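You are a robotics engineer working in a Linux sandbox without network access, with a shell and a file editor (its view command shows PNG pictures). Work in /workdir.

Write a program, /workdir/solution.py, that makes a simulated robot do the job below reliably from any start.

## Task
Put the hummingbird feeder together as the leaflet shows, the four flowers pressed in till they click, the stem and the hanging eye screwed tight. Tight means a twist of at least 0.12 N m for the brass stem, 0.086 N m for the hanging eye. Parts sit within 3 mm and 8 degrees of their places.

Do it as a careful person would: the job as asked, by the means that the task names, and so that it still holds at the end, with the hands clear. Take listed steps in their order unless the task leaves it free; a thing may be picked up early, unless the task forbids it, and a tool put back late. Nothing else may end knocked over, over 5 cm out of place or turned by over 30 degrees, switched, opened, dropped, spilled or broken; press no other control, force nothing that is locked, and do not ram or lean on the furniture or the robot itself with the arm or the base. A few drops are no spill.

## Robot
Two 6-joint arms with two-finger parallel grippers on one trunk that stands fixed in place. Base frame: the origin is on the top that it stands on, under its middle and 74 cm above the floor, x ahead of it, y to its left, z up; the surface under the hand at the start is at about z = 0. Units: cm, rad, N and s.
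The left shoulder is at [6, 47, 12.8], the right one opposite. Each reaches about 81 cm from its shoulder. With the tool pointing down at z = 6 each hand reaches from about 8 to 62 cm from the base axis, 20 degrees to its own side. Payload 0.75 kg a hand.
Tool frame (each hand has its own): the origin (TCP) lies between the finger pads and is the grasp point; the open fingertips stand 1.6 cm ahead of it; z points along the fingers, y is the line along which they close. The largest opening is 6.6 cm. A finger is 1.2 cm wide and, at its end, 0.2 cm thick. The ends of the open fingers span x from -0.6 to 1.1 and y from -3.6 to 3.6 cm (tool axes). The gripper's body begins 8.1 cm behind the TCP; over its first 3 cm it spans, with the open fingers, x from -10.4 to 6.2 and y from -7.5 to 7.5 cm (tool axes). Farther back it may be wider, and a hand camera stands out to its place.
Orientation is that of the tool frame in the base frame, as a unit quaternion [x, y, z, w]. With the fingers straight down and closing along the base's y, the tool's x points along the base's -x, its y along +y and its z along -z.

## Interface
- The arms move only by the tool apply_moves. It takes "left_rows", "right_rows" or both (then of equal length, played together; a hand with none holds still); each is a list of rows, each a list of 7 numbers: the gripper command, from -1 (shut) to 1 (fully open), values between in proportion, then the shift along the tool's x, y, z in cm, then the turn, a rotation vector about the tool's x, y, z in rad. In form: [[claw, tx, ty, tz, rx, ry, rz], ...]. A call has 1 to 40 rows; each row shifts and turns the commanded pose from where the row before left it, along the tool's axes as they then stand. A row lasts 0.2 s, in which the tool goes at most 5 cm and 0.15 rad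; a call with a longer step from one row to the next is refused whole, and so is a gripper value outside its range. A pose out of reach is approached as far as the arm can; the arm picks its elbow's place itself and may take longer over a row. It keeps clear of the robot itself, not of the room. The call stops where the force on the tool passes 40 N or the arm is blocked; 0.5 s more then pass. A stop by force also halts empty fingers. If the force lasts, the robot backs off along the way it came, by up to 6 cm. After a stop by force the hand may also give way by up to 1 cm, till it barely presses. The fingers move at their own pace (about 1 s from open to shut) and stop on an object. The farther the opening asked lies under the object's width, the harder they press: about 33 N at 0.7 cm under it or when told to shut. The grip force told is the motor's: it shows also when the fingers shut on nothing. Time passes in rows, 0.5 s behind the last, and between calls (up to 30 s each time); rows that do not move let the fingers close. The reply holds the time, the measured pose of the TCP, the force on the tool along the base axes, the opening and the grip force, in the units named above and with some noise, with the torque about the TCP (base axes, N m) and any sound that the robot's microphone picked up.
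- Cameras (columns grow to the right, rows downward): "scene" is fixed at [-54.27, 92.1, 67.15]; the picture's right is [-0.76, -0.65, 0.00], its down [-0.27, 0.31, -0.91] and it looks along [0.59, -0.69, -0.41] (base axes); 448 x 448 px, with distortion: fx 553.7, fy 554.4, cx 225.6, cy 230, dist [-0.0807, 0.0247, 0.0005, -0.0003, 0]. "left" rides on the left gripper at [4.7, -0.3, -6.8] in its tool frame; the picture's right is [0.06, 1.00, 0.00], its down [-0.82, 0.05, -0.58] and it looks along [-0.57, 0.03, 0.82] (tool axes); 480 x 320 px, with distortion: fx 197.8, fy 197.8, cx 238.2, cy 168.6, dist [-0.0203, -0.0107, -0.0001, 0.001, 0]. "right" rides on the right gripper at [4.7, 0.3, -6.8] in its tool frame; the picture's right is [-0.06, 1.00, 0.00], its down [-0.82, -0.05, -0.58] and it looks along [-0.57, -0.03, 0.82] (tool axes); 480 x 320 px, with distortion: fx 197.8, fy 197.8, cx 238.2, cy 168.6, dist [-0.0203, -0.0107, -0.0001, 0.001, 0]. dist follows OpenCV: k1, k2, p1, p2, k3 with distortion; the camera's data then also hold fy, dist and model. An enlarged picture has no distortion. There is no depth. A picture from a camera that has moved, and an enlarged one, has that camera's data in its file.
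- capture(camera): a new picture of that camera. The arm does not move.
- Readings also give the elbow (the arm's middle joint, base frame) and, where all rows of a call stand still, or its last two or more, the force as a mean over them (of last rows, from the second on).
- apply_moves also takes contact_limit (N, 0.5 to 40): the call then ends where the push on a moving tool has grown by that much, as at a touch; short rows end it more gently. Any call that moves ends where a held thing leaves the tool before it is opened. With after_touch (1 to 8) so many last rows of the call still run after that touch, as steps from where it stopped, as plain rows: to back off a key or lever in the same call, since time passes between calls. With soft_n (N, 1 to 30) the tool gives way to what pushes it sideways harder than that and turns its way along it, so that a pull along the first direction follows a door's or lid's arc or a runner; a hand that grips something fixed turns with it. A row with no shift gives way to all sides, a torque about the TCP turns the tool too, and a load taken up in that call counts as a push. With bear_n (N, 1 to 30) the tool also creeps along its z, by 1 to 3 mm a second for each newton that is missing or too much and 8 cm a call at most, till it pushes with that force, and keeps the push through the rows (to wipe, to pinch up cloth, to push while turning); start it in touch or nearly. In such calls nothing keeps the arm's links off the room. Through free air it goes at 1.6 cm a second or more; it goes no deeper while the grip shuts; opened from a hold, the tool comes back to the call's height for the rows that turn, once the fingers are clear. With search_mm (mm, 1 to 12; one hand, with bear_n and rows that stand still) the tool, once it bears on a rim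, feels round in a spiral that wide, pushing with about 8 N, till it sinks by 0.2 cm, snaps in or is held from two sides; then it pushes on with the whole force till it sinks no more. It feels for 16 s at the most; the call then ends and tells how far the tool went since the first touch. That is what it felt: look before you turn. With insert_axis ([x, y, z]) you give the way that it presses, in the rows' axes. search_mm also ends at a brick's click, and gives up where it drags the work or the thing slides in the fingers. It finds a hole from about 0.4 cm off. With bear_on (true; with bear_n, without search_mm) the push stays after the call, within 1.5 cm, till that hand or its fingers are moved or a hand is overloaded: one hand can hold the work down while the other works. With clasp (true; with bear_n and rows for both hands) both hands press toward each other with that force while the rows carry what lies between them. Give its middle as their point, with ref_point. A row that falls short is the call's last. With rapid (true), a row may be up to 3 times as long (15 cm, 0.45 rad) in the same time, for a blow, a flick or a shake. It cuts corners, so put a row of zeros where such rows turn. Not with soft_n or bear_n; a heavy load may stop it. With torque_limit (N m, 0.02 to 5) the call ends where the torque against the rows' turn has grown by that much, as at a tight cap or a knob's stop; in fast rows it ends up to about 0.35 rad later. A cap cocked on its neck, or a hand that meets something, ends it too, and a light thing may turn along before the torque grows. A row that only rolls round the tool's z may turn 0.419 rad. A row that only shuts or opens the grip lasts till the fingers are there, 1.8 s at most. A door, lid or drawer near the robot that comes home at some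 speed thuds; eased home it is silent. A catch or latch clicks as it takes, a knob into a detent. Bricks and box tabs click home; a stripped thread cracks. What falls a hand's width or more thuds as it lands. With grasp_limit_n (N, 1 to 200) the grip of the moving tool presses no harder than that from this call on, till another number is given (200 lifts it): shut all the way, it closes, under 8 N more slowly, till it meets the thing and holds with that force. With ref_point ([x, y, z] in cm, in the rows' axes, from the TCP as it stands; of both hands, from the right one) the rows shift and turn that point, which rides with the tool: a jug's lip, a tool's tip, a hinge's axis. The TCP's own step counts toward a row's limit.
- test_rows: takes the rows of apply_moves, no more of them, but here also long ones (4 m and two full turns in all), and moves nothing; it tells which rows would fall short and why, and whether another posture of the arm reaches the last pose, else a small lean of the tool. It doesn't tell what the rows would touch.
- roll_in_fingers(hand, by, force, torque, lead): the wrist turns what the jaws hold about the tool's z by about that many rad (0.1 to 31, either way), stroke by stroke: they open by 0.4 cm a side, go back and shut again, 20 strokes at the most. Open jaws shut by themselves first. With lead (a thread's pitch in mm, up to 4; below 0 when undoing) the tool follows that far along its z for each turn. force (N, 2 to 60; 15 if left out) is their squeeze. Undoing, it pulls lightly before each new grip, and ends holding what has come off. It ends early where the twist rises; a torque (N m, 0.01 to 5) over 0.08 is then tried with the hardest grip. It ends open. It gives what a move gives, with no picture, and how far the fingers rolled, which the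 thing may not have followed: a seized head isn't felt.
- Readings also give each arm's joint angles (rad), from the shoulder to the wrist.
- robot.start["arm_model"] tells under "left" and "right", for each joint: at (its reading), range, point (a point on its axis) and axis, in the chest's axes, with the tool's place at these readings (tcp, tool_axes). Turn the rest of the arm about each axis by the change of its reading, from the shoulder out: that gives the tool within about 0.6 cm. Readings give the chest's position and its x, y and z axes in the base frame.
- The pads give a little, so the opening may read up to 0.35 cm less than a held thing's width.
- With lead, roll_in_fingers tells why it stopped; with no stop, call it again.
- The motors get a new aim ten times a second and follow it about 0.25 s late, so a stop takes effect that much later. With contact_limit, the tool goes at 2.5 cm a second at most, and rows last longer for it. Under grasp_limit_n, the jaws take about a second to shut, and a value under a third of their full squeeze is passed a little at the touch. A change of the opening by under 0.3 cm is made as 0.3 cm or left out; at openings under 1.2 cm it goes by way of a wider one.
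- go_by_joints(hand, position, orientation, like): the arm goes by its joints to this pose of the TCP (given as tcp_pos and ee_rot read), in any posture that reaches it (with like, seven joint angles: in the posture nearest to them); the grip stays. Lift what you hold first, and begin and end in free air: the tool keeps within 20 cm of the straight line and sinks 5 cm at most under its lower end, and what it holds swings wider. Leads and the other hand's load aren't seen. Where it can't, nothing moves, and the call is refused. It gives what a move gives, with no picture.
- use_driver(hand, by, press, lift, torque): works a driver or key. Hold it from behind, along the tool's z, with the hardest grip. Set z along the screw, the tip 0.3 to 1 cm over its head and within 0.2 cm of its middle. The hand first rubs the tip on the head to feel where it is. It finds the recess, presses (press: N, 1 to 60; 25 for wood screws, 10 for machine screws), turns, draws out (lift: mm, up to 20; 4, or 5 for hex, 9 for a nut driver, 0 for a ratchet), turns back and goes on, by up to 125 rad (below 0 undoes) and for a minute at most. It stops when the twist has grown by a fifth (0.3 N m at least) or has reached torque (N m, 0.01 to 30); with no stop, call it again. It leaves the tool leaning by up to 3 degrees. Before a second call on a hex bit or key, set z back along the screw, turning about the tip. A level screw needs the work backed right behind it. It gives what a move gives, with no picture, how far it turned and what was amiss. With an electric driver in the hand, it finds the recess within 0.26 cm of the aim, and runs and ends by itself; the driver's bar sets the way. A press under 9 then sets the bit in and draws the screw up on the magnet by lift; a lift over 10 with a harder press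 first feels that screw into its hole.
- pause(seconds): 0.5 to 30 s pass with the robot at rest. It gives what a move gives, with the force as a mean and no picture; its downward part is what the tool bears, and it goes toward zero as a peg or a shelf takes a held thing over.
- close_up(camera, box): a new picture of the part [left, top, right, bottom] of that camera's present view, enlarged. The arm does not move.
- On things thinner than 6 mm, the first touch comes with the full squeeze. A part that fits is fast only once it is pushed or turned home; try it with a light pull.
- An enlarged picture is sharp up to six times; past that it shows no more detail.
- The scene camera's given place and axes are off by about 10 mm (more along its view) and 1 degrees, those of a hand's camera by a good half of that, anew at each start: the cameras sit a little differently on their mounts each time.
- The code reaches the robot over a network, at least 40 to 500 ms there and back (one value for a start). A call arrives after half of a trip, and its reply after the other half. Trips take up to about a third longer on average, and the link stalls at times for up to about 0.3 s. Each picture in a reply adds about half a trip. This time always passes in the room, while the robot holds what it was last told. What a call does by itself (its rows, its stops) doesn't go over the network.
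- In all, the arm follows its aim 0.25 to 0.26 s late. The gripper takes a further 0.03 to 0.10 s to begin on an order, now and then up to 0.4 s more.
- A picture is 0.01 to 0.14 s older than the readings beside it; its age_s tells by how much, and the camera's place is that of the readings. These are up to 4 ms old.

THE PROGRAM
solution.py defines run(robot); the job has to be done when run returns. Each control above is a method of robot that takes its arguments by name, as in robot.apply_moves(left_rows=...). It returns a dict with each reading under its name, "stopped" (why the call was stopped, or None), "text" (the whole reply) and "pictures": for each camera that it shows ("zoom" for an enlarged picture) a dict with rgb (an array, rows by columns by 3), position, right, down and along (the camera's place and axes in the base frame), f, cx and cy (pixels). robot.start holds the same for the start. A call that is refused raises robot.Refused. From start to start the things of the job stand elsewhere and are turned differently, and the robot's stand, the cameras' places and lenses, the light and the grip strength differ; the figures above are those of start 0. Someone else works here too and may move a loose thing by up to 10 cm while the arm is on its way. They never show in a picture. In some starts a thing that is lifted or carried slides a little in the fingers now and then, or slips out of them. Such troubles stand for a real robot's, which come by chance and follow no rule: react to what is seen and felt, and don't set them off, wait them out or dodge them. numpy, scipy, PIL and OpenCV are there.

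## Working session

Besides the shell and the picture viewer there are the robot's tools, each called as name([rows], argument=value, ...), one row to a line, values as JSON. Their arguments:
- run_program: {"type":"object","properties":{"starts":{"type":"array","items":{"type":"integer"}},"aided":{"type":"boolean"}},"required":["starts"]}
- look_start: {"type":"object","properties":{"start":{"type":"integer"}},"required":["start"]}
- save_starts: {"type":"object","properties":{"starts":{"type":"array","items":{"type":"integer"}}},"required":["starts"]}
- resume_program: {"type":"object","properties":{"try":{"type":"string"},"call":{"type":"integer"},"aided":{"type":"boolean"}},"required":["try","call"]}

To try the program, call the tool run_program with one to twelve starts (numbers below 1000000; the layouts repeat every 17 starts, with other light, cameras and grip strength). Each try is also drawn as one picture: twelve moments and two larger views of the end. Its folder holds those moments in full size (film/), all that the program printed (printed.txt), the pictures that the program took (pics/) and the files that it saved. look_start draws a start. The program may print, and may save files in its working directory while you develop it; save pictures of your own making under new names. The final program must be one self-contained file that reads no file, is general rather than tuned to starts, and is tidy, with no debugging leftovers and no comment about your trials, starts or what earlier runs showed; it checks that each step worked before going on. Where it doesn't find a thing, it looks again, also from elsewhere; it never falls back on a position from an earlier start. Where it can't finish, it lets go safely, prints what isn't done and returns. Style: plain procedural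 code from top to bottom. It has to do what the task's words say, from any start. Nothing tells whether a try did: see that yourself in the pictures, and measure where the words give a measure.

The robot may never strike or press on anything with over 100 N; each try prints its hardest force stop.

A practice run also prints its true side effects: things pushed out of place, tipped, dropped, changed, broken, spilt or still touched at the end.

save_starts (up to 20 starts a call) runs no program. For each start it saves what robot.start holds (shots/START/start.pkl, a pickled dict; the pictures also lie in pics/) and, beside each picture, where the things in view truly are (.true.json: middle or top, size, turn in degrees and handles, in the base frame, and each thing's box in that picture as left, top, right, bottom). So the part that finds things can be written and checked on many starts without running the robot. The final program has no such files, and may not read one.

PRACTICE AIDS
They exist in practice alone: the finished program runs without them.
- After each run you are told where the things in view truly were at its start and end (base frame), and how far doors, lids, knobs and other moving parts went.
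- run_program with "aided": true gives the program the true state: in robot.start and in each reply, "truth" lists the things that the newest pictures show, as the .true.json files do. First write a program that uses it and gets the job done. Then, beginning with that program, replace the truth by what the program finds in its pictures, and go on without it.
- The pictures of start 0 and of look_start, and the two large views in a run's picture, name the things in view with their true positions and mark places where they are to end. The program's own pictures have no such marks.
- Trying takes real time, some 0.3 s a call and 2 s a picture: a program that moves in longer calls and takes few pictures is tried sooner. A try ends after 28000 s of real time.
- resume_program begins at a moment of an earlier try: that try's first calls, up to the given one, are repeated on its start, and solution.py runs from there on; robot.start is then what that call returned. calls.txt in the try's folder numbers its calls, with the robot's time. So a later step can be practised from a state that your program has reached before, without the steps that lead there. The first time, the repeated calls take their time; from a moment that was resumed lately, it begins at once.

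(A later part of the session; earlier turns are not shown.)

```bash
cd /workdir && wc -l src/*.py && cat build.sh && cat src/j_assembly.py
```

```text
    86 src/a_head.py
   227 src/b_arm.py
   169 src/c_pictures.py
   109 src/d_shapes.py
    88 src/dev.py
   142 src/e_fitting.py
   136 src/f_calibration.py
   211 src/g_finding.py
   154 src/h_room.py
   312 src/i_handling.py
   430 src/j_assembly.py
   122 src/z_run.py
  2186 total
#!/bin/bash
# ./build.sh [extra.py]  -> dev build; ./build.sh final -> final build
cd /workdir
if [ "$1" = final ]; then cat src/[a-z]_*.py > solution.py; else cat src/[a-z]_*.py $1 src/dev.py > solution.py; fi
cat src/[a-z]_*.py > core.py
python3 -m py_compile solution.py


# ---------------------------------------------------------------- putting the feeder together

# Heights of a part's foot: where it meets its seat if it is out of line, where it has gone in, and where it is taken to.
ENTRY = {"cover": (3.8, 2.8, 2.45), "flower": (3.2, 3.0, 2.86), "stem": (5.9, 5.45, 4.4), "moat": (16.2, 15.4, 15.05),
         "eye": (16.2, 14.9, 14.9)}
MISSES = [(0, 0), (0, 0), (0.15, 0), (-0.15, 0), (0, 0.15), (0, -0.15)]
PITCH = 0.1
# The wrist's stroke, the twist that ends it, the turns from entry to seat, and how far up the part
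# the fingertips are for screwing and how far apart.
Screw = namedtuple("Screw", "stroke twist turns tips width")
SCREWS = {"stem": Screw(4.6, 0.065, 6, 5.4, 1.3), "eye": Screw(np.pi, 0.1, 7, 1.9, 0.45)}
FOOT_GRIP, FOOT_FLATS = (SEAT["stem"] + 0.3) * UP, 2.55  # where the stem's foot is gripped, and its width
SIDE_TILT = 0.6  # at which the gripper's body passes the stem's top
TIGHT, TIGHTEST, FOOT_TIGHT = 0.17, 0.22, 0.35  # N m as the wrist reads them; its own friction adds about 0.03


def fitted(kind=None):
    return [part for part in state["parts"] if "seat" in part and kind in (None, part["kind"])]


def note_feeder(pose):
    state["feeder"] = pose[0] * [1, 1, 0], about(2, bearing(pose[1][:, 0]))
    state["site"] = state["feeder"][0]
    for part in fitted():
        part["pose"] = compose(state["feeder"], part["seat"])


def note_fitted(part, spot):
    """From now on the part goes with the feeder, its foot on this spot of it."""
    part["seat"] = spot, about(2, bearing(part["pose"][1][:, 0]) - bearing(state["feeder"][1][:, 0]))
    note_feeder(state["feeder"])


def feeder_shape():
    return shape(*[(kind, round(part["seat"][0][2], 1)) for kind in ("cover", "dish", "stem", "moat") for part in fitted(kind)])


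def cover_turn(pose, view):
    """The feeder's pose, turned about its axis till the cover's spokes and ports suit the picture."""
    marks = dict(feeder_shape(), edges=cover_marks() + SEAT["cover"] * np.eye(9)[2])
    found = search(marks, [(pose[0], pose[1] @ about(2, angle)) for angle in np.arange(-26, 27) * 0.03], view, 0)
    return max(found, key=lambda each: each[0] - 0.1 * np.sum(turn_between(pose[1], each[1][1]) ** 2))[1]


def sight_feeder(views, within=1.5):
    """Where these pictures show the feeder, as far as it is built."""
    held = [part_points(part) for part in state["parts"] if "held" in part]
    whole, give, heights = hiding(views[-1], held), ([1, 1, 0.3], [0.015, 0.015, 0.1]), np.outer(range(-2, 3), UP)
    leans = turn([np.zeros(3), *circle(0.03, 0, 6)[:6 * len(fitted("stem"))]])
    poses = [(state["feeder"][0] + 0.3 * by, lean @ state["feeder"][1]) for by in heights for lean in leans]
    pose = locate(feeder_shape(), poses, [whole], within, *give)[0]
    if fitted("cover"):
        pose = cover_turn(pose, whole)
    flowers = [placed(skin("flower"), compose(pose, part["seat"])) for part in fitted("flower")]
    views = [hiding(view, held + flowers) for view in views[::-1]]
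    pose, share = locate(feeder_shape(), [shifted(pose, 0.15 * by) for by in heights], views, 0.6, *give)
    if share < 0.3:
        raise Trouble("the feeder is not where it was")
    note_feeder(pose)
    for moat in fitted("moat"):
        if moat.get("fast"):  # it shows best where the stem's top is
            seat = compose(pose, moat["seat"])
            pose = shifted(pose, fit(single("moat"), seat, views, [0.3, 0.3, 0.1], 0.02)[0][0] - seat[0])
    return pose


def watch(hand):
    """Set a hand so that its camera sees the feeder from the side."""
    yaws, heights = (each.ravel() for each in np.meshgrid(YAWS, [9, 13, 17]))
    pos = state["site"] - 20 * heading(yaws) + np.outer(heights, UP)
    set_claw(hand, FULL_OPENING)
    travel(hand, cheapest(hand, pos, tilted(yaws, 0.35), FULL_OPENING, 0.1 * heights - np.cos(yaws + SIDE[hand] * np.pi / 2)))


def sight_across(view, part):
    """Where the other hand's camera sees a held part."""
    pose, axes = compose(tool_pose(part["hand"]), part["held"]), camera(view)[1]
    poses = [shifted(pose, depth * axes[:, 2]) for depth in np.arange(-3, 4) * 0.35]
    pose, share = locate(single(part["kind"]), poses, [view], 1.5, 0.7, 0.05, axes)
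    if share < 0.3:
        raise Trouble("the other hand's camera does not see the %s" % part["kind"])
    return pose


def aim(hand, part, entry, viewer):
    """The tool pose that sets the held part on a spot of the feeder, in line with it; both are taken from one picture."""
    if viewer == hand:
        views = look(hand, np.vstack([surroundings(part, 0.3), placed(circle(1, 0) + entry, state["feeder"])]))
        seen = sight_held(views[0], part)
    else:
        sight_held(capture(hand), part)
        views = look(viewer, np.vstack([surroundings(part, 0.3), part_points(fitted("dish")[0])]))
        seen = sight_across(views[0], part)
    check_grip(part)
    feeder, tool, foot = sight_feeder(views), tool_pose(hand), part["held"][0]
    rot = turn(np.cross(tool[1] @ part["held"][1][:, 2], feeder[1][:, 2] if viewer == hand else UP)) @ tool[1]
    return placed(foot, tool) + placed(entry, feeder) - seen[0] - rot @ foot, rot


def hold_feeder(hand):
    """Press on the cover with shut fingers, between two flowers and leaning away from the stem. The hand comes in from the side."""
    gap, turned = (each.ravel() for each in np.meshgrid(np.pi / 4 + np.arange(4) * np.pi / 2, np.arange(-4, 5) * 0.15))
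    spots = placed(5.6 * heading(gap) + (SEAT["cover"] + 1.05) * UP, state["feeder"])
    yaws, point = gap + bearing(state["feeder"][1][:, 0]) + turned, TIP - [0.55, 0, 0]
    rot, own_side = tilted(yaws, -0.66), np.cos(yaws - bearing(state["shoulder"][hand] - state["site"]))
    pos = spots - rot @ point + 0.6 * UP
    extra = 2 * turned ** 2 - 3 * own_side + 0.3 * effort(hand, pos + 3 * UP + 6 * heading(yaws), rot, 0, obstacles(hand))
    pos, rot = cheapest(hand, pos, rot, 0, extra)
    set_claw(hand, 0)
    travel(hand, (pos + 3 * UP - 6 * heading(bearing(rot[:, 2])), rot))
    go(hand, (pos + 3 * UP, rot))
    if land(hand, (pos - 0.6 * UP, rot), point, 1.5, 15, 0.25, 1.5):
        raise Trouble("the %s hand does not meet the cover" % hand)


def enter(hand, part, spot, yaws, viewer):
    """Bring the held part down till it has gone into its seat, above a spot of the feeder."""
    kind, (top, inside, bottom) = part["kind"], ENTRY[part["kind"]]
    entry, rot = spot + top * UP, tilted(yaws, skew_of(part))
    pos = placed(entry, state["feeder"]) - rot @ part["held"][0]
    aside = (RADIUS[kind] + 0.3 + 3.3 * max(-skew_of(part), 0)) * (viewer == hand) * heading(yaws)
    aside += (2.0 if viewer == hand else 3.6) * UP
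    cost = effort(hand, pos, rot, GRIPS[kind].wide, obstacles(hand, fitted("stem")[0] if kind in ("moat", "eye") else None))
    cost += np.minimum(strain(hand, joints_for(hand, pos + aside, rot)), 20)
    if not np.isfinite(cost.min()):
        raise Trouble("the %s hand finds no room to fit the %s" % (hand, kind))
    pos, rot, aside = (each[cost.argmin()] for each in (pos, rot, aside))
    travel(hand, lifted(hand, (pos + aside, rot), 1))
    if kind in SCREWS:
        sight_feeder([capture(hand)])
        hold_feeder(OTHER[hand])
    for miss in MISSES:
        go(hand, (pos + aside, rot))
        pos, rot = aim(hand, part, entry, viewer)
        goal, foot = (pos + about(2, bearing(rot[:, 0]))[:, :2] @ miss, rot), part["held"][0]
        touches = not land(hand, goal, foot, 2.6 if kind == "cover" else 1.2, 10, 0.25, top - bottom)
        height = top + placed(foot, tool_pose(hand))[2] - placed(foot, goal)[2]
        if (touches and (height < inside or in_line(part, height))) if kind in SCREWS else height < inside:
            return
        go(hand, raised(hand, goal, aside[2]))
    raise Trouble("the %s does not go into its seat" % kind)


def on_thread(kind, turns):
    """Where a screwed part's foot is on the feeder after so many turns."""
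    return UP * (SEAT[kind] + PITCH * max(SCREWS[kind].turns - turns, 0))


def in_line(part, felt):
    """Whether the held stem or eye, whose foot is felt to rest at this height, stands at the start of its thread."""
    height = on_thread(part["kind"], 0)[2]
    if felt > height + 0.7:
        return False
    views = look(part["hand"], surroundings(part, 1.5))
    seen = sight_held(views[0], part)
    foot, lens = placed(np.array([seen[0], camera(views[0])[0]]), inverse(sight_feeder(views)))
    return np.linalg.norm((lens + (foot - lens) * (height - lens[2]) / (foot[2] - lens[2]))[:2]) < 0.3


def choose_site():
    """The spot for the feeder that both arms reach best, with as few small parts in the way as may be."""
    dish = loose("dish")[0]
    spots = np.vstack([np.pad(PLAN[::2, ::2].reshape(-1, 2), ((0, 0), (0, 1))), dish["pose"][0] * [1, 1, 0]])
    cost = sum(0.12 * np.maximum(reach_of(hand, spots) - 48, 0) ** 2 for hand in HANDS)
    cost[-1] -= 2
    for mask, room in ((state["fixtures"] > 0, 12.8), (on_block(PLAN), 7.8), (~state["table"], 10)):
        lack = room - distance_transform_edt(~mask, sampling=PLAN_CELL)[plan_cells(spots)]
        cost += 50 * np.maximum(lack, 0) + 0.4 * np.maximum(lack + 2.5, 0)
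    for peg in placed(PEGS, state["block"]):
        cost += 50 * np.maximum(12 - np.linalg.norm((spots - peg)[:, :2], axis=1), 0)
    for part in state["parts"]:
        distance = np.linalg.norm((spots - centre(part))[:, :2], axis=1)
        if part["kind"] == "cover":
            cost += 50 * np.maximum(RADIUS["cover"] + RADIUS["dish"] + 1 - distance, 0)
        elif part is not dish:
            cost += (distance < in_the_way(part)) * (1 if np.isfinite(grip_cost(part)) else 3 if movable(part) else 50)
    return spots[cost.argmin()]


def in_the_way(part):
    """How near to the feeder's middle a loose part is under the cover or too close to it for the fingers."""
    return RADIUS["cover"] + RADIUS[part["kind"]] + 1


def must_move(part):
    """Whether a loose part lies where the feeder is to stand, or will have no room to be gripped when its turn comes."""
    away = (centre(part) - state["site"]) * [1, 1, 0]
    planned = [{"kind": kind, "pose": (state["site"] + 1.5 * unit(away) + SEAT[kind] * UP, np.eye(3))}
               for kind in ("cover", "stem", "moat") if SEAT[kind] < SEAT[part["kind"]]]
    return np.linalg.norm(away) < in_the_way(part) or (not np.isfinite(grip_cost(part, planned)) and movable(part))


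def set_dish():
    if not loose("dish"):
        raise Trouble("no dish is to be seen")
    dish = loose("dish")[0]
    state["site"] = dish["pose"][0] * [1, 1, 0]
    state["site"] = site = choose_site()
    small = loose("flower") + loose("moat") + loose("eye") + [stem for stem in loose("stem") if tipped(stem["pose"]) > 0.5]
    blocking = list(filter(must_move, small))
    while blocking:
        part = min(blocking, key=grip_cost)
        put_aside(take(part)[0], part)
        blocking = [other for other in blocking if other is not part]
    if np.linalg.norm((centre(dish) - site)[:2]) > 0.5:
        put_down(take(dish)[0], dish, site[None])
    state["feeder"] = dish["pose"]
    note_fitted(dish, np.zeros(3))
    dish["fast"] = True


def fit_cover():
    hand, cover = fetch("cover")
    watch(OTHER[hand])
    spoke = tilted(YAWS, skew_of(cover)) @ cover["held"][1] @ heading(np.pi / 4)
    enter(hand, cover, np.zeros(3), YAWS[np.cos(4 * (bearing(spoke) - 1.1)) > 0.4], OTHER[hand])
    foot = cover["held"][0]
    sink(hand, foot, placed(foot, tool_pose(hand))[2] - 1.2, 10, 0.2)
    let_go(hand, cover)
    state["feeder"] = state["feeder"][0], cover["pose"][1]
    note_fitted(cover, SEAT["cover"] * UP)
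    sight_feeder([capture(hand)])
    cover["fast"] = True


def clicked():
    return any("snap" in line or "click" in line for line in state["heard"])


def set_flower():
    """Stand a flower in the free port that is nearest to the hand's shoulder. It is let go with its peg
    half way in, so that it cannot click while it is gripped."""
    hand, flower = fetch("flower")
    taken = [part["seat"][0] for part in fitted("flower")]
    free = [port * [1, 1, 0] for port in PORTS if all(np.linalg.norm((port - spot)[:2]) > 1 for spot in taken)]
    port = min(free, key=lambda port: reach_of(hand, placed(port, state["feeder"])))
    state["heard"].clear()
    enter(hand, flower, port, YAWS, hand)
    let_go(hand, flower)
    note_fitted(flower, port + SEAT["flower"] * UP)
    flower["fast"] = clicked()


def press_flower(flower):
    """Press a flower that stands in its port till it clicks, with the tips of the shut fingers."""
    hand = min(HANDS, key=lambda hand: np.linalg.norm(tool_pose(hand)[0] - flower["pose"][0]))
    yaws, tilts = (each.ravel() for each in np.meshgrid(YAWS, [-0.15, 0, 0.15, 0.3]))
    rot, boss = tilted(yaws, tilts), 2.1 * UP
    extra = 60 * tilts ** 2 + 0.5 * np.linalg.norm(turn_between(tool_pose(hand)[1], rot), axis=1)
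    pos, rot = cheapest(hand, placed(boss, flower["pose"]) - rot @ TIP, rot, 0, extra, flower)
    set_claw(hand, GRIPS["flower"].wide)
    travel(hand, (pos + 2.5 * UP, rot))
    views = look(hand, surroundings(flower, 0.5))
    sight_feeder(views)
    goal = placed(boss, sight_standing(views, flower)) - rot @ TIP, rot
    set_claw(hand, 0)
    state["heard"].clear()
    if land(hand, goal, TIP, 1.2, 10, 0.25, 1.0) and not clicked():
        raise Trouble("the fingers missed the flower")
    for _ in range(12):
        if not clicked() and push(hand) < 31:
            bear(hand, push(hand) + 5)
    flower["presses"] = flower.get("presses", 0) + 1
    flower["fast"] = clicked() or flower["presses"] > 1
    ease(hand)
    withdraw(hand)


def fit_flower():
    waiting = [flower for flower in fitted("flower") if not flower.get("fast")]
    if waiting:
        press_flower(waiting[0])
    else:
        set_flower()


def wound_back(hand, kind):
    """The yaw from which a whole stroke can be made."""
    return bearing(state["site"] - state["shoulder"][hand]) + SCREWS[kind].stroke / 2


def screwing_grip(hand, part, pose):
    """The tool pose that grips a part on its thread, wound back; the eye is taken by the faces of its ring."""
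    yaw = wound_back(hand, part["kind"])
    if part["kind"] == "eye":
        yaw += wrapped(2 * (bearing(pose[1][:, 0]) - yaw + 0.4)) / 2 - 0.4
    return placed(SCREWS[part["kind"]].tips * UP, pose) - tilted(yaw, 0.0) @ TIP, tilted(yaw, 0.0)


def regrip(hand, part):
    """Look how a part stands on its thread and take hold of it afresh."""
    for _ in range(3):
        go(hand, raised(hand, screwing_grip(hand, part, part["pose"]), 0.8))
        seen = sight_standing(look(hand, surroundings(part, 0.5)), part)
        goal = screwing_grip(hand, part, seen)
        state["feeder"] = shifted(state["feeder"], seen[0] - part["pose"][0])
        part["pose"] = seen
        note_fitted(part, part["seat"][0])
        settle(hand, goal, TIP, 0.1)
        sink(hand, TIP, placed(TIP, goal)[2], 11, 0.25)
        set_claw(hand, 0, grasp_limit_n=200)
        if 0.07 < opening(hand) < SCREWS[part["kind"]].width + 0.8:
            return
        set_claw(hand, GRIPS[part["kind"]].wide)
    raise Trouble("the fingers miss the %s" % part["kind"])


def screw_down(hand, part):
    """Turn the part that the hand grips on its thread, stroke by stroke, till it stops twice at its seat."""
    kind, screw, stops = part["kind"], SCREWS[part["kind"]], 0
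    for _ in range(24):
        press(hand, 7)
        before = joints(hand)[5]
        stopped = roll(hand, min(screw.stroke, 2.8 - before), PAD, 0.14, torque_limit=screw.twist)
        angle = joints(hand)[5] - before
        press(OTHER[hand], 15)
        part["turns"] = part.get("turns", 0) + angle / (2 * np.pi)
        left = screw.turns - part["turns"]
        part["seat"] = on_thread(kind, part["turns"]), part["seat"][1] @ about(2, -angle)
        note_feeder(state["feeder"])
        ease(hand)
        set_claw(hand, GRIPS[kind].wide)
        stops = stops + 1 if stopped else 0
        if (stops > 1 and angle < 1.2 and left < 4) or left < -3:
            return
        roll(hand, -angle, PAD)
        regrip(hand, part)
    raise Trouble("the %s does not come to its seat" % kind)


def twist(hand):
    """The torque in N m with which the wrist rolls."""
    return -read_pose(hand)[1][:, 2] @ state["reading"][hand + "_moment"]


def swing_round(hand, point, yaws):
    """Grip the stem's foot with a point of the fingers and go through these yaws. True if the stem is tight:
    the wrist feels it, or the foot's corners pry the jaws open."""
    rots = tilted(yaws, SIDE_TILT)
    go(hand, (placed(FOOT_GRIP, state["feeder"]) - rots[0] @ (point + 3 * UP), rots[0]))
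    press(OTHER[hand], 22)
    spots = placed(FOOT_GRIP, sight_feeder([capture(hand)])) - rots @ point
    land(hand, (spots[0], rots[0]), point, 1.2, 11, 0.3)
    set_claw(hand, 0, grasp_limit_n=200)
    twists, least, tight = [0], opening(hand), False
    for q in (joints_for(hand, spots, rots) + aimed_joints(hand) - joints(hand))[1:]:
        if not tight and abs(opening(hand) - FOOT_FLATS) < 0.3:
            drive(hand, [q])
            twists, least = [twists[-1], twist(hand)], min(least, opening(hand))
            tight = np.mean(twists) > FOOT_TIGHT or (abs(least - FOOT_FLATS) < 0.05 and opening(hand) > least + 0.06)
    set_claw(hand, 4.6)
    pos, rot = tool_pose(hand)
    go(hand, (pos - 3 * rot[:, 2], rot))
    return tight


def tighten_stem(hand, stem):
    """The shaft is too thin for the full twist, so take the eight-sided foot from the side and swing round it."""
    point, yaws = TIP + [0.55, 0, 0], bearing(state["site"] - state["shoulder"][hand]) + np.arange(0.8, -1.5, -0.08)
    set_claw(hand, 4.6)
    go(hand, lifted(hand, tool_pose(hand), 7))
    rots = tilted(yaws, SIDE_TILT)
    spots = placed(FOOT_GRIP, sight_feeder([capture(hand)])) - rots @ point
    cost = np.convolve(effort(hand, spots, rots, 4.6, obstacles(hand, stem)), np.ones(12) / 12, "valid")
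    first = np.argmin(cost + 0.1 * abs(np.arange(len(cost)) - 10))
    if not np.isfinite(cost[first]):
        raise Trouble("the %s hand finds no room at the stem's foot" % hand)
    travel(hand, (spots[first] - 10 * rots[first][:, 2], rots[first]))
    tight = any(swing_round(hand, point, yaws[first:first + 12]) for _ in range(3))
    pos, rot = tool_pose(hand)
    go(hand, (pos - 7 * rot[:, 2], rot))
    if not tight:
        raise Trouble("the stem does not get tight")


def tighten_eye(hand, eye):
    """Twist the eye in small steps till the wrist feels it tight; that twist goes through the stem's thread as well."""
    press(OTHER[hand], 22)
    regrip(hand, eye)
    press(hand, 9)
    twists = [0]
    while len(twists) < 40 and sum(twists[-4:]) < 4 * TIGHTEST:
        roll(hand, 0.049, PAD)
        twists.append(twist(hand))
    ease(hand)
    set_claw(hand, GRIPS["eye"].wide)
    withdraw(hand)
    if np.convolve(twists, np.ones(4)).max() < 4 * TIGHT:
        raise Trouble("the eye does not get tight")


def fit_screw(kind):
    """Set the stem or the eye on its thread and screw it tight, with the other hand holding the feeder down."""
    if fitted(kind):
        part = fitted(kind)[0]
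        hand = part["hand"]
        set_claw(hand, GRIPS[kind].wide)
        travel(hand, lifted(hand, screwing_grip(hand, part, part["pose"]), LENGTH[kind] - SCREWS[kind].tips + 1))
        sight_feeder([capture(hand)])
        hold_feeder(OTHER[hand])
        regrip(hand, part)
    else:
        hand, part = fetch(kind)
        enter(hand, part, np.zeros(3), np.array([wound_back(hand, kind)]), hand)
        part["pose"] = compose(tool_pose(hand), part.pop("held"))
        note_fitted(part, on_thread(kind, 0))
    screw_down(hand, part)
    if kind == "stem":
        tighten_stem(hand, part)
    else:
        tighten_eye(hand, part)
    part["fast"] = True
    free_hands()


def fit_moat():
    if not fitted("moat"):
        hand, moat = fetch("moat")
        enter(hand, moat, np.zeros(3), YAWS, hand)
        go(hand, shifted(tool_pose(hand), -1.0 * UP))
        sink(hand, moat["held"][0], SEAT["moat"] - 1, 9, 0.25)
        let_go(hand, moat)
        note_fitted(moat, SEAT["moat"] * UP)
        views = look(hand, surroundings(moat, 1.0))
        feeder = sight_feeder(views)
        if np.linalg.norm(placed(sight_standing(views, moat)[0], inverse(feeder)) - SEAT["moat"] * UP) > 0.7:
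            raise Trouble("the moat does not sit on the stem's shoulder")
    fitted("moat")[0]["fast"] = True
```

```bash
cd /workdir && cat src/a_head.py src/i_handling.py
```

```text
"""Put the hummingbird feeder together: dish, cover, four flowers, stem, moat, eye.

Lengths are in cm. A pose is a pair (position, rotation matrix) in the base frame; a part's
frame has its origin in the middle of its foot and z along its axis.
"""
from collections import namedtuple
from contextlib import suppress
from functools import cache, partial

import cv2
import numpy as np
from scipy.linalg import block_diag
from scipy.ndimage import distance_transform_edt, map_coordinates
from scipy.optimize import least_squares
from scipy.spatial import KDTree
from scipy.spatial.transform import Rotation

HANDS = ("left", "right")
OTHER = {"left": "right", "right": "left"}
SIDE = {"left": 1.0, "right": -1.0}
UP = np.array([0.0, 0.0, 1.0])
state = {}


class Trouble(Exception):
    """A step did not work."""


def unit(v):
    return v / np.linalg.norm(v, axis=-1, keepdims=True)


def turn(vector):
    """Rotation matrix (or matrices) of a rotation vector."""
    return Rotation.from_rotvec(vector).as_matrix()


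def about(axis, angle):
    return turn(np.multiply.outer(angle, np.eye(3)[axis]))


def turn_between(rot_a, rot_b):
    """Rotation vector, in the base frame, that takes rot_a to rot_b."""
    return Rotation.from_matrix(rot_b @ rot_a.T).as_rotvec()


def compose(a, b):
    return a[0] + a[1] @ b[0], a[1] @ b[1]


def inverse(a):
    return -a[1].T @ a[0], a[1].T


def placed(points, pose):
    return points @ pose[1].T + pose[0]


def heading(yaw):
    return about(2, yaw)[..., 0]


def bearing(way):
    return np.arctan2(way[..., 1], way[..., 0])


def wrapped(angle):
    return (angle + np.pi) % (2 * np.pi) - np.pi


def shifted(pose, by):
    return pose[0] + by, pose[1]


def tipped(pose):
    return np.arccos(np.clip(pose[1][2, 2], -1, 1))


def pointing_down(yaw, lean=(0.0, 0.0)):
    """Tool rotation with the camera facing `yaw` and the fingers leaning toward `lean` (rad)."""
    return turn([lean[1], -lean[0], 0.0]) @ tilted(yaw, 0.0)


def tilted(yaw, tilt):
    """Tool rotation (or many) with the camera facing `yaw` and the fingers leaning that way by `tilt`."""
    return about(2, yaw) @ about(1, np.pi - tilt)


# ---------------------------------------------------------------- picking up and putting down

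# Where a part is gripped along its axis, how deep between the fingers, its width there, the opening to come with
# and that for tight spots, the greatest squeeze, and by how much the fingers may be out of line with its axis.
Grip = namedtuple("Grip", "along depth width wide narrow squeeze skew")
GRIPS = {"dish": Grip(3.6, 1.2, 1.75, 4.4, 3.0, 200, 0.46), "cover": Grip(2.2, 0.8, 3.4, 5.6, 4.6, 200, 0.31),
         "flower": Grip(1.8, 0.5, 2.7, 4.8, 3.8, 200, 0.48), "stem": Grip(6.6, 1.2, 1.3, 4.0, 2.4, 200, 0.08),
         "moat": Grip(1.6, 0.9, 5.33, 6.6, 6.2, 15, 0.31), "eye": Grip(0.9, 0.55, 1.8, 4.0, 2.8, 200, 0.08)}
TILTS = np.array([-0.66, -0.55, -0.45, -0.3, -0.15, 0, 0.15, 0.3, 0.45, 0.6, 0.75, 0.87])
YAWS = np.arange(24) * np.pi / 12
TIP, PAD = np.array([0.3, 0, 1.55]), np.array([0.3, 0, 0])
RIGHTS_ITSELF = 0.36  # a part let go at less than this tilt comes to stand
WORK_REACH = 54.0


def grip_poses(kind, pose, yaw, tilt):
    """Tool poses that grip a part, with the fingertips clear of what it lies on."""
    rot = tilted(yaw, tilt)
    along = 4.5 if kind == "stem" and tipped(pose) > 0.5 else GRIPS[kind].along
    tip = placed(along * UP, pose) + GRIPS[kind].depth * rot[..., 2]
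    tip[..., 2] = np.maximum(tip[..., 2], placed(skin(kind), pose)[:, 2].min() + 0.3 + 0.55 * abs(np.sin(tilt)))
    return tip - rot @ TIP, rot


def best_grip(kind, pose, around, hovering=None):
    """The grip that holds a part ready for its seat, or else one to set it down in a better way."""
    axis = pose[1][:, 2]
    if 0.25 < tipped(pose) < 2.9:
        yaws = bearing(axis) + np.array([0, np.pi])
    else:
        yaws = bearing(pose[1][:, 0]) + np.pi / 8 * np.array([-1, 1, 7, 9]) if kind == "eye" else YAWS
    yaws, tilts = (each.ravel() for each in np.meshgrid(yaws, TILTS))
    skew = wrapped(np.arctan2(heading(yaws) @ axis, axis[2]) + tilts)
    righting = np.clip(skew, TILTS[0], TILTS[-1])
    left = abs(skew - righting)
    gains = left < (1.75 if tipped(pose) > 1.9 else RIGHTS_ITSELF)
    pos, rot = grip_poses(kind, pose, yaws, tilts)
    grips = []
    for hand in HANDS:
        ready = (abs(skew) <= GRIPS[kind].skew) & (reach_of(hand, state["site"]) < WORK_REACH)
        extra = np.where(ready, 8 * skew ** 2, np.where(gains, 8 + 4 * left, 18) + tilts ** 2)
        extra += 0.3 * np.sin(yaws - bearing(pose[0] - state["shoulder"][hand])) ** 2
        if hand == hovering:
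            extra += 0.7 * np.linalg.norm(turn_between(tool_pose(hand)[1], rot), axis=1) - 1.5
        for width, risk in ((GRIPS[kind].wide, 0), (GRIPS[kind].narrow, 2)):
            cost = effort(hand, pos, rot, width, around) + extra + risk
            best = cost.argmin()
            grips.append({"cost": cost[best], "hand": hand, "yaw": yaws[best], "tilt": tilts[best], "opening": width,
                          "ready": ready[best], "putting tilt": np.where(gains, righting, tilts)[best]})
    return min(grips, key=lambda grip: grip["cost"])


def grip_cost(part, planned=()):
    return best_grip(part["kind"], part["pose"], obstacles(skip=part, planned=planned))["cost"]


def identify(hand, part):
    """Look down at a part and note how it lies."""
    views = look(hand, surroundings(part, 2.0))
    score, pose = recognise(part["kind"], centre(part), views[:1], 2.6)
    if score < LIKELY or not unclaimed(middle_of(single(part["kind"]), pose), fitted()):
        state["misread"].append(part)
        raise Trouble("the %s is not where it was" % part["kind"])
    part["pose"] = grounded(part["kind"], pose)


def least_share(kind):
    """The share of a part's edges that a picture must show; those of the clear dish are faint."""
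    return 0.15 if kind == "dish" else 0.3


def sight_standing(views, part):
    """Where these pictures show a part that is not held and whose pose is nearly known."""
    poses = spun(part["pose"], part["kind"]) if tipped(part["pose"]) < 0.25 else [part["pose"]]
    pose, share = locate(single(part["kind"]), poses, views[:1], 0.8, [0.5, 0.5, 0.2], [0.03, 0.03, 0.1])
    if share < least_share(part["kind"]):
        raise Trouble("the %s is not where it was" % part["kind"])
    return pose


def surprise(part, pose):
    """How unlikely it is that a held part has come to this pose: it may slide down or swing, but hardly stray sideways."""
    tool = tool_pose(part["hand"])
    before, pads = compose(tool, part["held"]), placed(TIP, tool)
    moved = placed(placed(pads, inverse(before)), pose) - pads
    swing, spin = np.linalg.norm(pose[1] - before[1], axis=0)[[2, 0]]
    return np.minimum([2 * moved[2] ** 2, 3 * moved[:2] @ moved[:2], 3 * swing ** 2, spin ** 2], [0.08, 0.3, 0.08, 0.1]).sum()


def sight_held(view, part, also=()):
    """Note how a part sits in the fingers, where it may have slid or, but for the eye, swung; returns its pose."""
    kind, tool = part["kind"], tool_pose(part["hand"])
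    model, before, give = single(kind), compose(tool, part["held"]), 0.015 if kind == "eye" else 0.05
    poses = [shifted(before, -slide * UP) for slide in np.arange(-0.8, 4.5 if kind == "stem" else 1.6, 0.2)] + list(also)
    if kind != "eye":
        swings = [(TIP - rot @ TIP, rot) for rot in about(1, np.arange(-8, 9) * 0.04)]
        poses += [compose(tool, compose(swing, part["held"])) for swing in swings] + spun(before, kind)
    found = sorted(search(model, poses, view, 0.6, tool[1][:, 2]), key=lambda each: surprise(part, each[1]) - each[0])
    fits = [fit(model, pose, [view], [0.3, 0.15, 0.2], [give, give, 0.15], tool[1]) for _, pose in found[:6]]
    pose, share = max(fits, key=lambda each: each[1] + search(model, [each[0]], view, 0)[0][0] - 2 * surprise(part, each[0]))
    if share < least_share(kind):
        raise Trouble("the %s is not to be seen in the fingers" % kind)
    part["held"] = compose(inverse(tool), pose)
    return pose


def check_grip(part):
    if abs(opening(part["hand"]) - GRIPS[part["kind"]].width) > 0.6:
        raise Trouble("the fingers do not hold the %s as they should" % part["kind"])


def look_from_above(hand, part, grip_pose):
    park(OTHER[hand])
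    set_claw(hand, GRIPS[part["kind"]].wide)
    travel(hand, lifted(hand, grip_pose, part_points(part)[:, 2].max() + 3.5 - placed(TIP, grip_pose)[2]))
    identify(hand, part)


def best_push(part, hands):
    """The push that best brings a part into the open: its cost, the hand, and the hand's poses at both ends."""
    around, points, options = obstacles(skip=part), part_points(part)[::5], []
    middle = np.append(placed(GRIPS[part["kind"]].along * UP, part["pose"])[:2], points[:, 2].min())
    heights = np.arange(0.6, min(np.ptp(points[:, 2]) - 0.3, 2.2), 0.7)
    turned, tilts, heights = (each.ravel() for each in np.meshgrid(np.arange(4) * np.pi / 2, [-0.4, 0, 0.3, 0.6], heights))
    extra = 0.5 * np.cos(turned) ** 2 + 2 * tilts ** 2 + 6 * np.maximum(-tilts * np.cos(turned), 0) + 4 * heights
    for yaw in YAWS:
        way, rots = heading(yaw), tilted(yaw + turned, tilts)
        room = np.minimum([gaps(around, points + 0.7 * UP + by * way).min() for by in (1, 2, 3, 4)], 2.5)
        tips = np.linspace(middle + (((points - middle) @ way).min() - 1.2) * way, middle + 3 * way, 4)
        path = tips[:, None] + np.outer(heights, UP) - rots @ TIP
        for hand in hands:
            cost = sum(effort(hand, pos, rots, 0, around) for pos in path) / 4 + extra - room.sum() + 5 * (room < 0.1).sum()
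            best = cost.argmin()
            options.append((cost[best], hand, (path[0, best], rots[best]), (path[-1, best], rots[best])))
    return min(options, key=lambda option: option[0])


def movable(part):
    return np.isfinite(grip_cost(part)) or np.isfinite(best_push(part, HANDS)[0])


def nudge(part, in_any_case):
    """Push a part that is too hemmed in for a grip into the open with shut fingers, unless a close look shows room."""
    cost, hand, start, _ = best_push(part, HANDS)
    if np.isfinite(cost):
        look_from_above(hand, part, (centre(part) - start[1] @ TIP, start[1]))
        if np.isfinite(grip_cost(part)) and not in_any_case:
            return
        cost, _, start, end = best_push(part, [hand])
    if not np.isfinite(cost):
        state["tightest"] = min(state["tightest"] + 0.4, 2.2)
        raise Trouble("no hand can get at the %s" % part["kind"])
    set_claw(hand, 0)
    travel(hand, lifted(hand, start, 3))
    land(hand, start, TIP, 2.0, step=0.3)
    go(hand, end, 0.5)
    withdraw(hand)
    if floor_map(centre(part)) > BLOCK[2]:
        raise Trouble("the %s had to be pushed, which may have moved the feeder" % part["kind"])
    part["pose"] = shifted(part["pose"], 4 * unit(end[0] - start[0]))


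def hover(part):
    """Bring a hand above a part, set for the best grip on it as the close view shows it; returns that grip."""
    kind, hand, looked_from = part["kind"], None, None
    for attempt in range(8):
        grip = best_grip(kind, part["pose"], obstacles(skip=part), hand)
        goal = grip_poses(kind, part["pose"], grip["yaw"], grip["tilt"])
        if not np.isfinite(grip["cost"]):
            nudge(part, attempt > 1)
            hand = None
        elif grip["hand"] == hand and np.linalg.norm(placed(-5 * UP, goal) - placed(-5 * UP, looked_from)) < 2 \
                and np.linalg.norm(turn_between(goal[1], looked_from[1])) < 0.4:
            return grip
        else:
            hand, looked_from = grip["hand"], goal
            look_from_above(hand, part, goal)
    raise Trouble("the pictures disagree on how the %s lies" % kind)


def grasp(part, grip):
    """Close the hovering hand on a part."""
    kind, hand = part["kind"], grip["hand"]
    go(hand, raised(hand, grip_poses(kind, part["pose"], grip["yaw"], grip["tilt"]), 2.5))
    seen = sight_standing(look(hand, surroundings(part, 0.5)), part)
    goal = grip_poses(kind, seen, grip["yaw"], grip["tilt"])
    if grip["opening"] != GRIPS[kind].wide:
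        set_claw(hand, grip["opening"])
    settle(hand, goal, TIP, 0.1)
    if not sink(hand, TIP, placed(TIP, goal)[2], 11, 0.5) and placed(TIP, tool_pose(hand))[2] > placed(TIP, goal)[2] + 0.5:
        raise Trouble("the fingers came down on something beside the %s" % kind)
    ease(hand)
    set_claw(hand, 0, grasp_limit_n=GRIPS[kind].squeeze)
    part.update({"hand": hand, "putting tilt": grip["putting tilt"]})
    check_grip(part)
    held = compose(inverse(tool_pose(hand)), seen)
    part["held"] = shifted(held, [0, -placed(GRIPS[kind].along * UP, held)[1], 0])


def lift(part):
    """Lift a gripped part and look at it; False if it has slipped or slid far, and is then set straight back."""
    hand, held, stood = part["hand"], part["held"], part["pose"]
    start, slide = tool_pose(hand), 0.0
    try:
        go(hand, raised(hand, start, 2.5))
        both = np.vstack([surroundings(part, 0.5), placed(skin(part["kind"]), stood)])
        seen = sight_held(look(hand, both)[0], part, [compose(start, held)])
        slide = compose(tool_pose(hand), held)[0][2] - seen[0][2]
        check_grip(part)
        if slide < GRIPS[part["kind"]].depth + 0.2:
            return True
        print("The %s has slipped by %.1f cm." % (part["kind"], slide))
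    except Trouble as trouble:
        print("While lifting:", trouble)
    if opening(hand) > 0.3:
        sink(hand, TIP, placed(TIP, start)[2] + max(slide - 0.3, 0), 9, 0.3)
    let_go(hand, part)
    part["pose"] = stood
    return False


def take(part):
    """Pick up a part; returns the hand and whether it holds the part ready for its seat."""
    for _ in range(4):
        grip = hover(part)
        grasp(part, grip)
        if lift(part):
            return grip["hand"], grip["ready"] and abs(skew_of(part)) < GRIPS[part["kind"]].skew + 0.1
    raise Trouble("the %s keeps slipping from the fingers" % part["kind"])


def skew_of(part):
    """The tilt of the tool at which the held part is upright."""
    axis = part["held"][1][:, 2]
    return np.arctan2(-axis[0], -axis[2])


def let_go(hand, part):
    """Open the fingers and draw them back from a part that has been set down."""
    ease(hand)
    part["pose"] = compose(tool_pose(hand), part.pop("held"))
    set_claw(hand, GRIPS[part["kind"]].wide)
    withdraw(hand)


def withdraw(hand):
    pos, rot = tool_pose(hand)
    go(hand, lifted(hand, (pos - 4 * abs(rot[2, 0]) * rot[:, 2], rot), 4))


def lying_after(kind, pose):
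    """How a part comes to rest when it is let go in this pose."""
    tilts = [tilt for tilt in REST_TILTS[kind] if 0 < tilt < 3]
    tilt = np.pi if tipped(pose) > 2.5 else tilts[0] if tilts and tipped(pose) > RIGHTS_ITSELF else 0
    rot = about(2, bearing(pose[1][:, 2]) + np.pi / 2) @ about(0, tilt) if tilt else about(2, bearing(pose[1][:, 0]))
    return resting(kind, middle_of(single(kind), pose), rot, 0)


def put_down(hand, part, spots):
    """Set the held part down on the best of these spots, turned so that it is easy to take again."""
    kind, (foot, held_rot), around = part["kind"], part["held"], obstacles(hand)
    tilt = skew_of(part) if abs(skew_of(part) - part["putting tilt"]) < 0.35 else part["putting tilt"]
    options = []
    for rot in tilted(YAWS, np.clip(tilt, TILTS[0], TILTS[-1])):
        pos = spots + resting(kind, np.zeros(3), rot @ held_rot, 0)[0] - rot @ foot
        pos[:, 2] = np.maximum(pos[:, 2], 0.4 - (np.vstack(finger_points(GRIPS[kind].wide)) @ rot[2]).min())
        cost = effort(hand, pos, np.broadcast_to(rot, (len(pos), 3, 3)), GRIPS[kind].wide, around)
        cost += 0.03 * np.linalg.norm(pos - tool_pose(hand)[0], axis=1) + 0.002 * (reach_of(hand, spots) - 38) ** 2
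        if reach_of(hand, state["site"]) >= WORK_REACH:
            cost += np.maximum(reach_of(OTHER[hand], spots) - 52, 0)
        options += [(cost[i], (pos[i], rot)) for i in np.argsort(cost)[:4] if np.isfinite(cost[i])]
    if not options:
        raise Trouble("there is no room to set the %s down" % kind)
    if tipped(compose(options[0][1], part["held"])) > RIGHTS_ITSELF:
        options = [(cost + best_grip(kind, lying_after(kind, compose(goal, part["held"])), around)["cost"], goal)
                   for cost, goal in options]
    goal = min(options, key=lambda option: option[0])[1]
    travel(hand, lifted(hand, goal, 4))
    go(hand, raised(hand, goal, 2.0))
    settle(hand, goal, TIP, 0.3)
    sink(hand, TIP, placed(TIP, goal)[2] - 1.2, 9, 0.3)
    let_go(hand, part)
    part["pose"] = lying_after(kind, part["pose"])


def put_aside(hand, part):
    """Set the held part down on open table, away from where the feeder is built."""
    size = max(RADIUS[part["kind"]], LENGTH[part["kind"]] / 2)
    room = distance_transform_edt((height_map() < 0) & state["table"] & ~on_block(PLAN), sampling=PLAN_CELL)[::10, ::10]
    spots = np.pad(PLAN[::10, ::10], ((0, 0), (0, 0), (0, 1)))
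    room = np.minimum(room, np.linalg.norm(spots - state["site"], axis=2) - RADIUS["cover"])
    room[(reach_of(hand, spots) > 56) | (reach_of(hand, spots) < 20) | (spots[..., 0] < 3)] = 0
    put_down(hand, part, spots[room > max(min(room.max() - 2, size + 4), size + 1)])


def loose(kind):
    return [part for part in state["parts"] if part["kind"] == kind and "seat" not in part]


def fetch(kind):
    """Get a part of this kind into a hand, ready for its seat; it is turned over on the table as often as that takes."""
    if not loose(kind):
        raise Trouble("no %s is to be seen" % kind)
    part = min(loose(kind), key=grip_cost)
    for _ in range(6):
        hand, ready = take(part)
        if ready:
            return hand, part
        put_aside(hand, part)
    raise Trouble("the %s does not come to lie so that it can be fitted" % kind)
```

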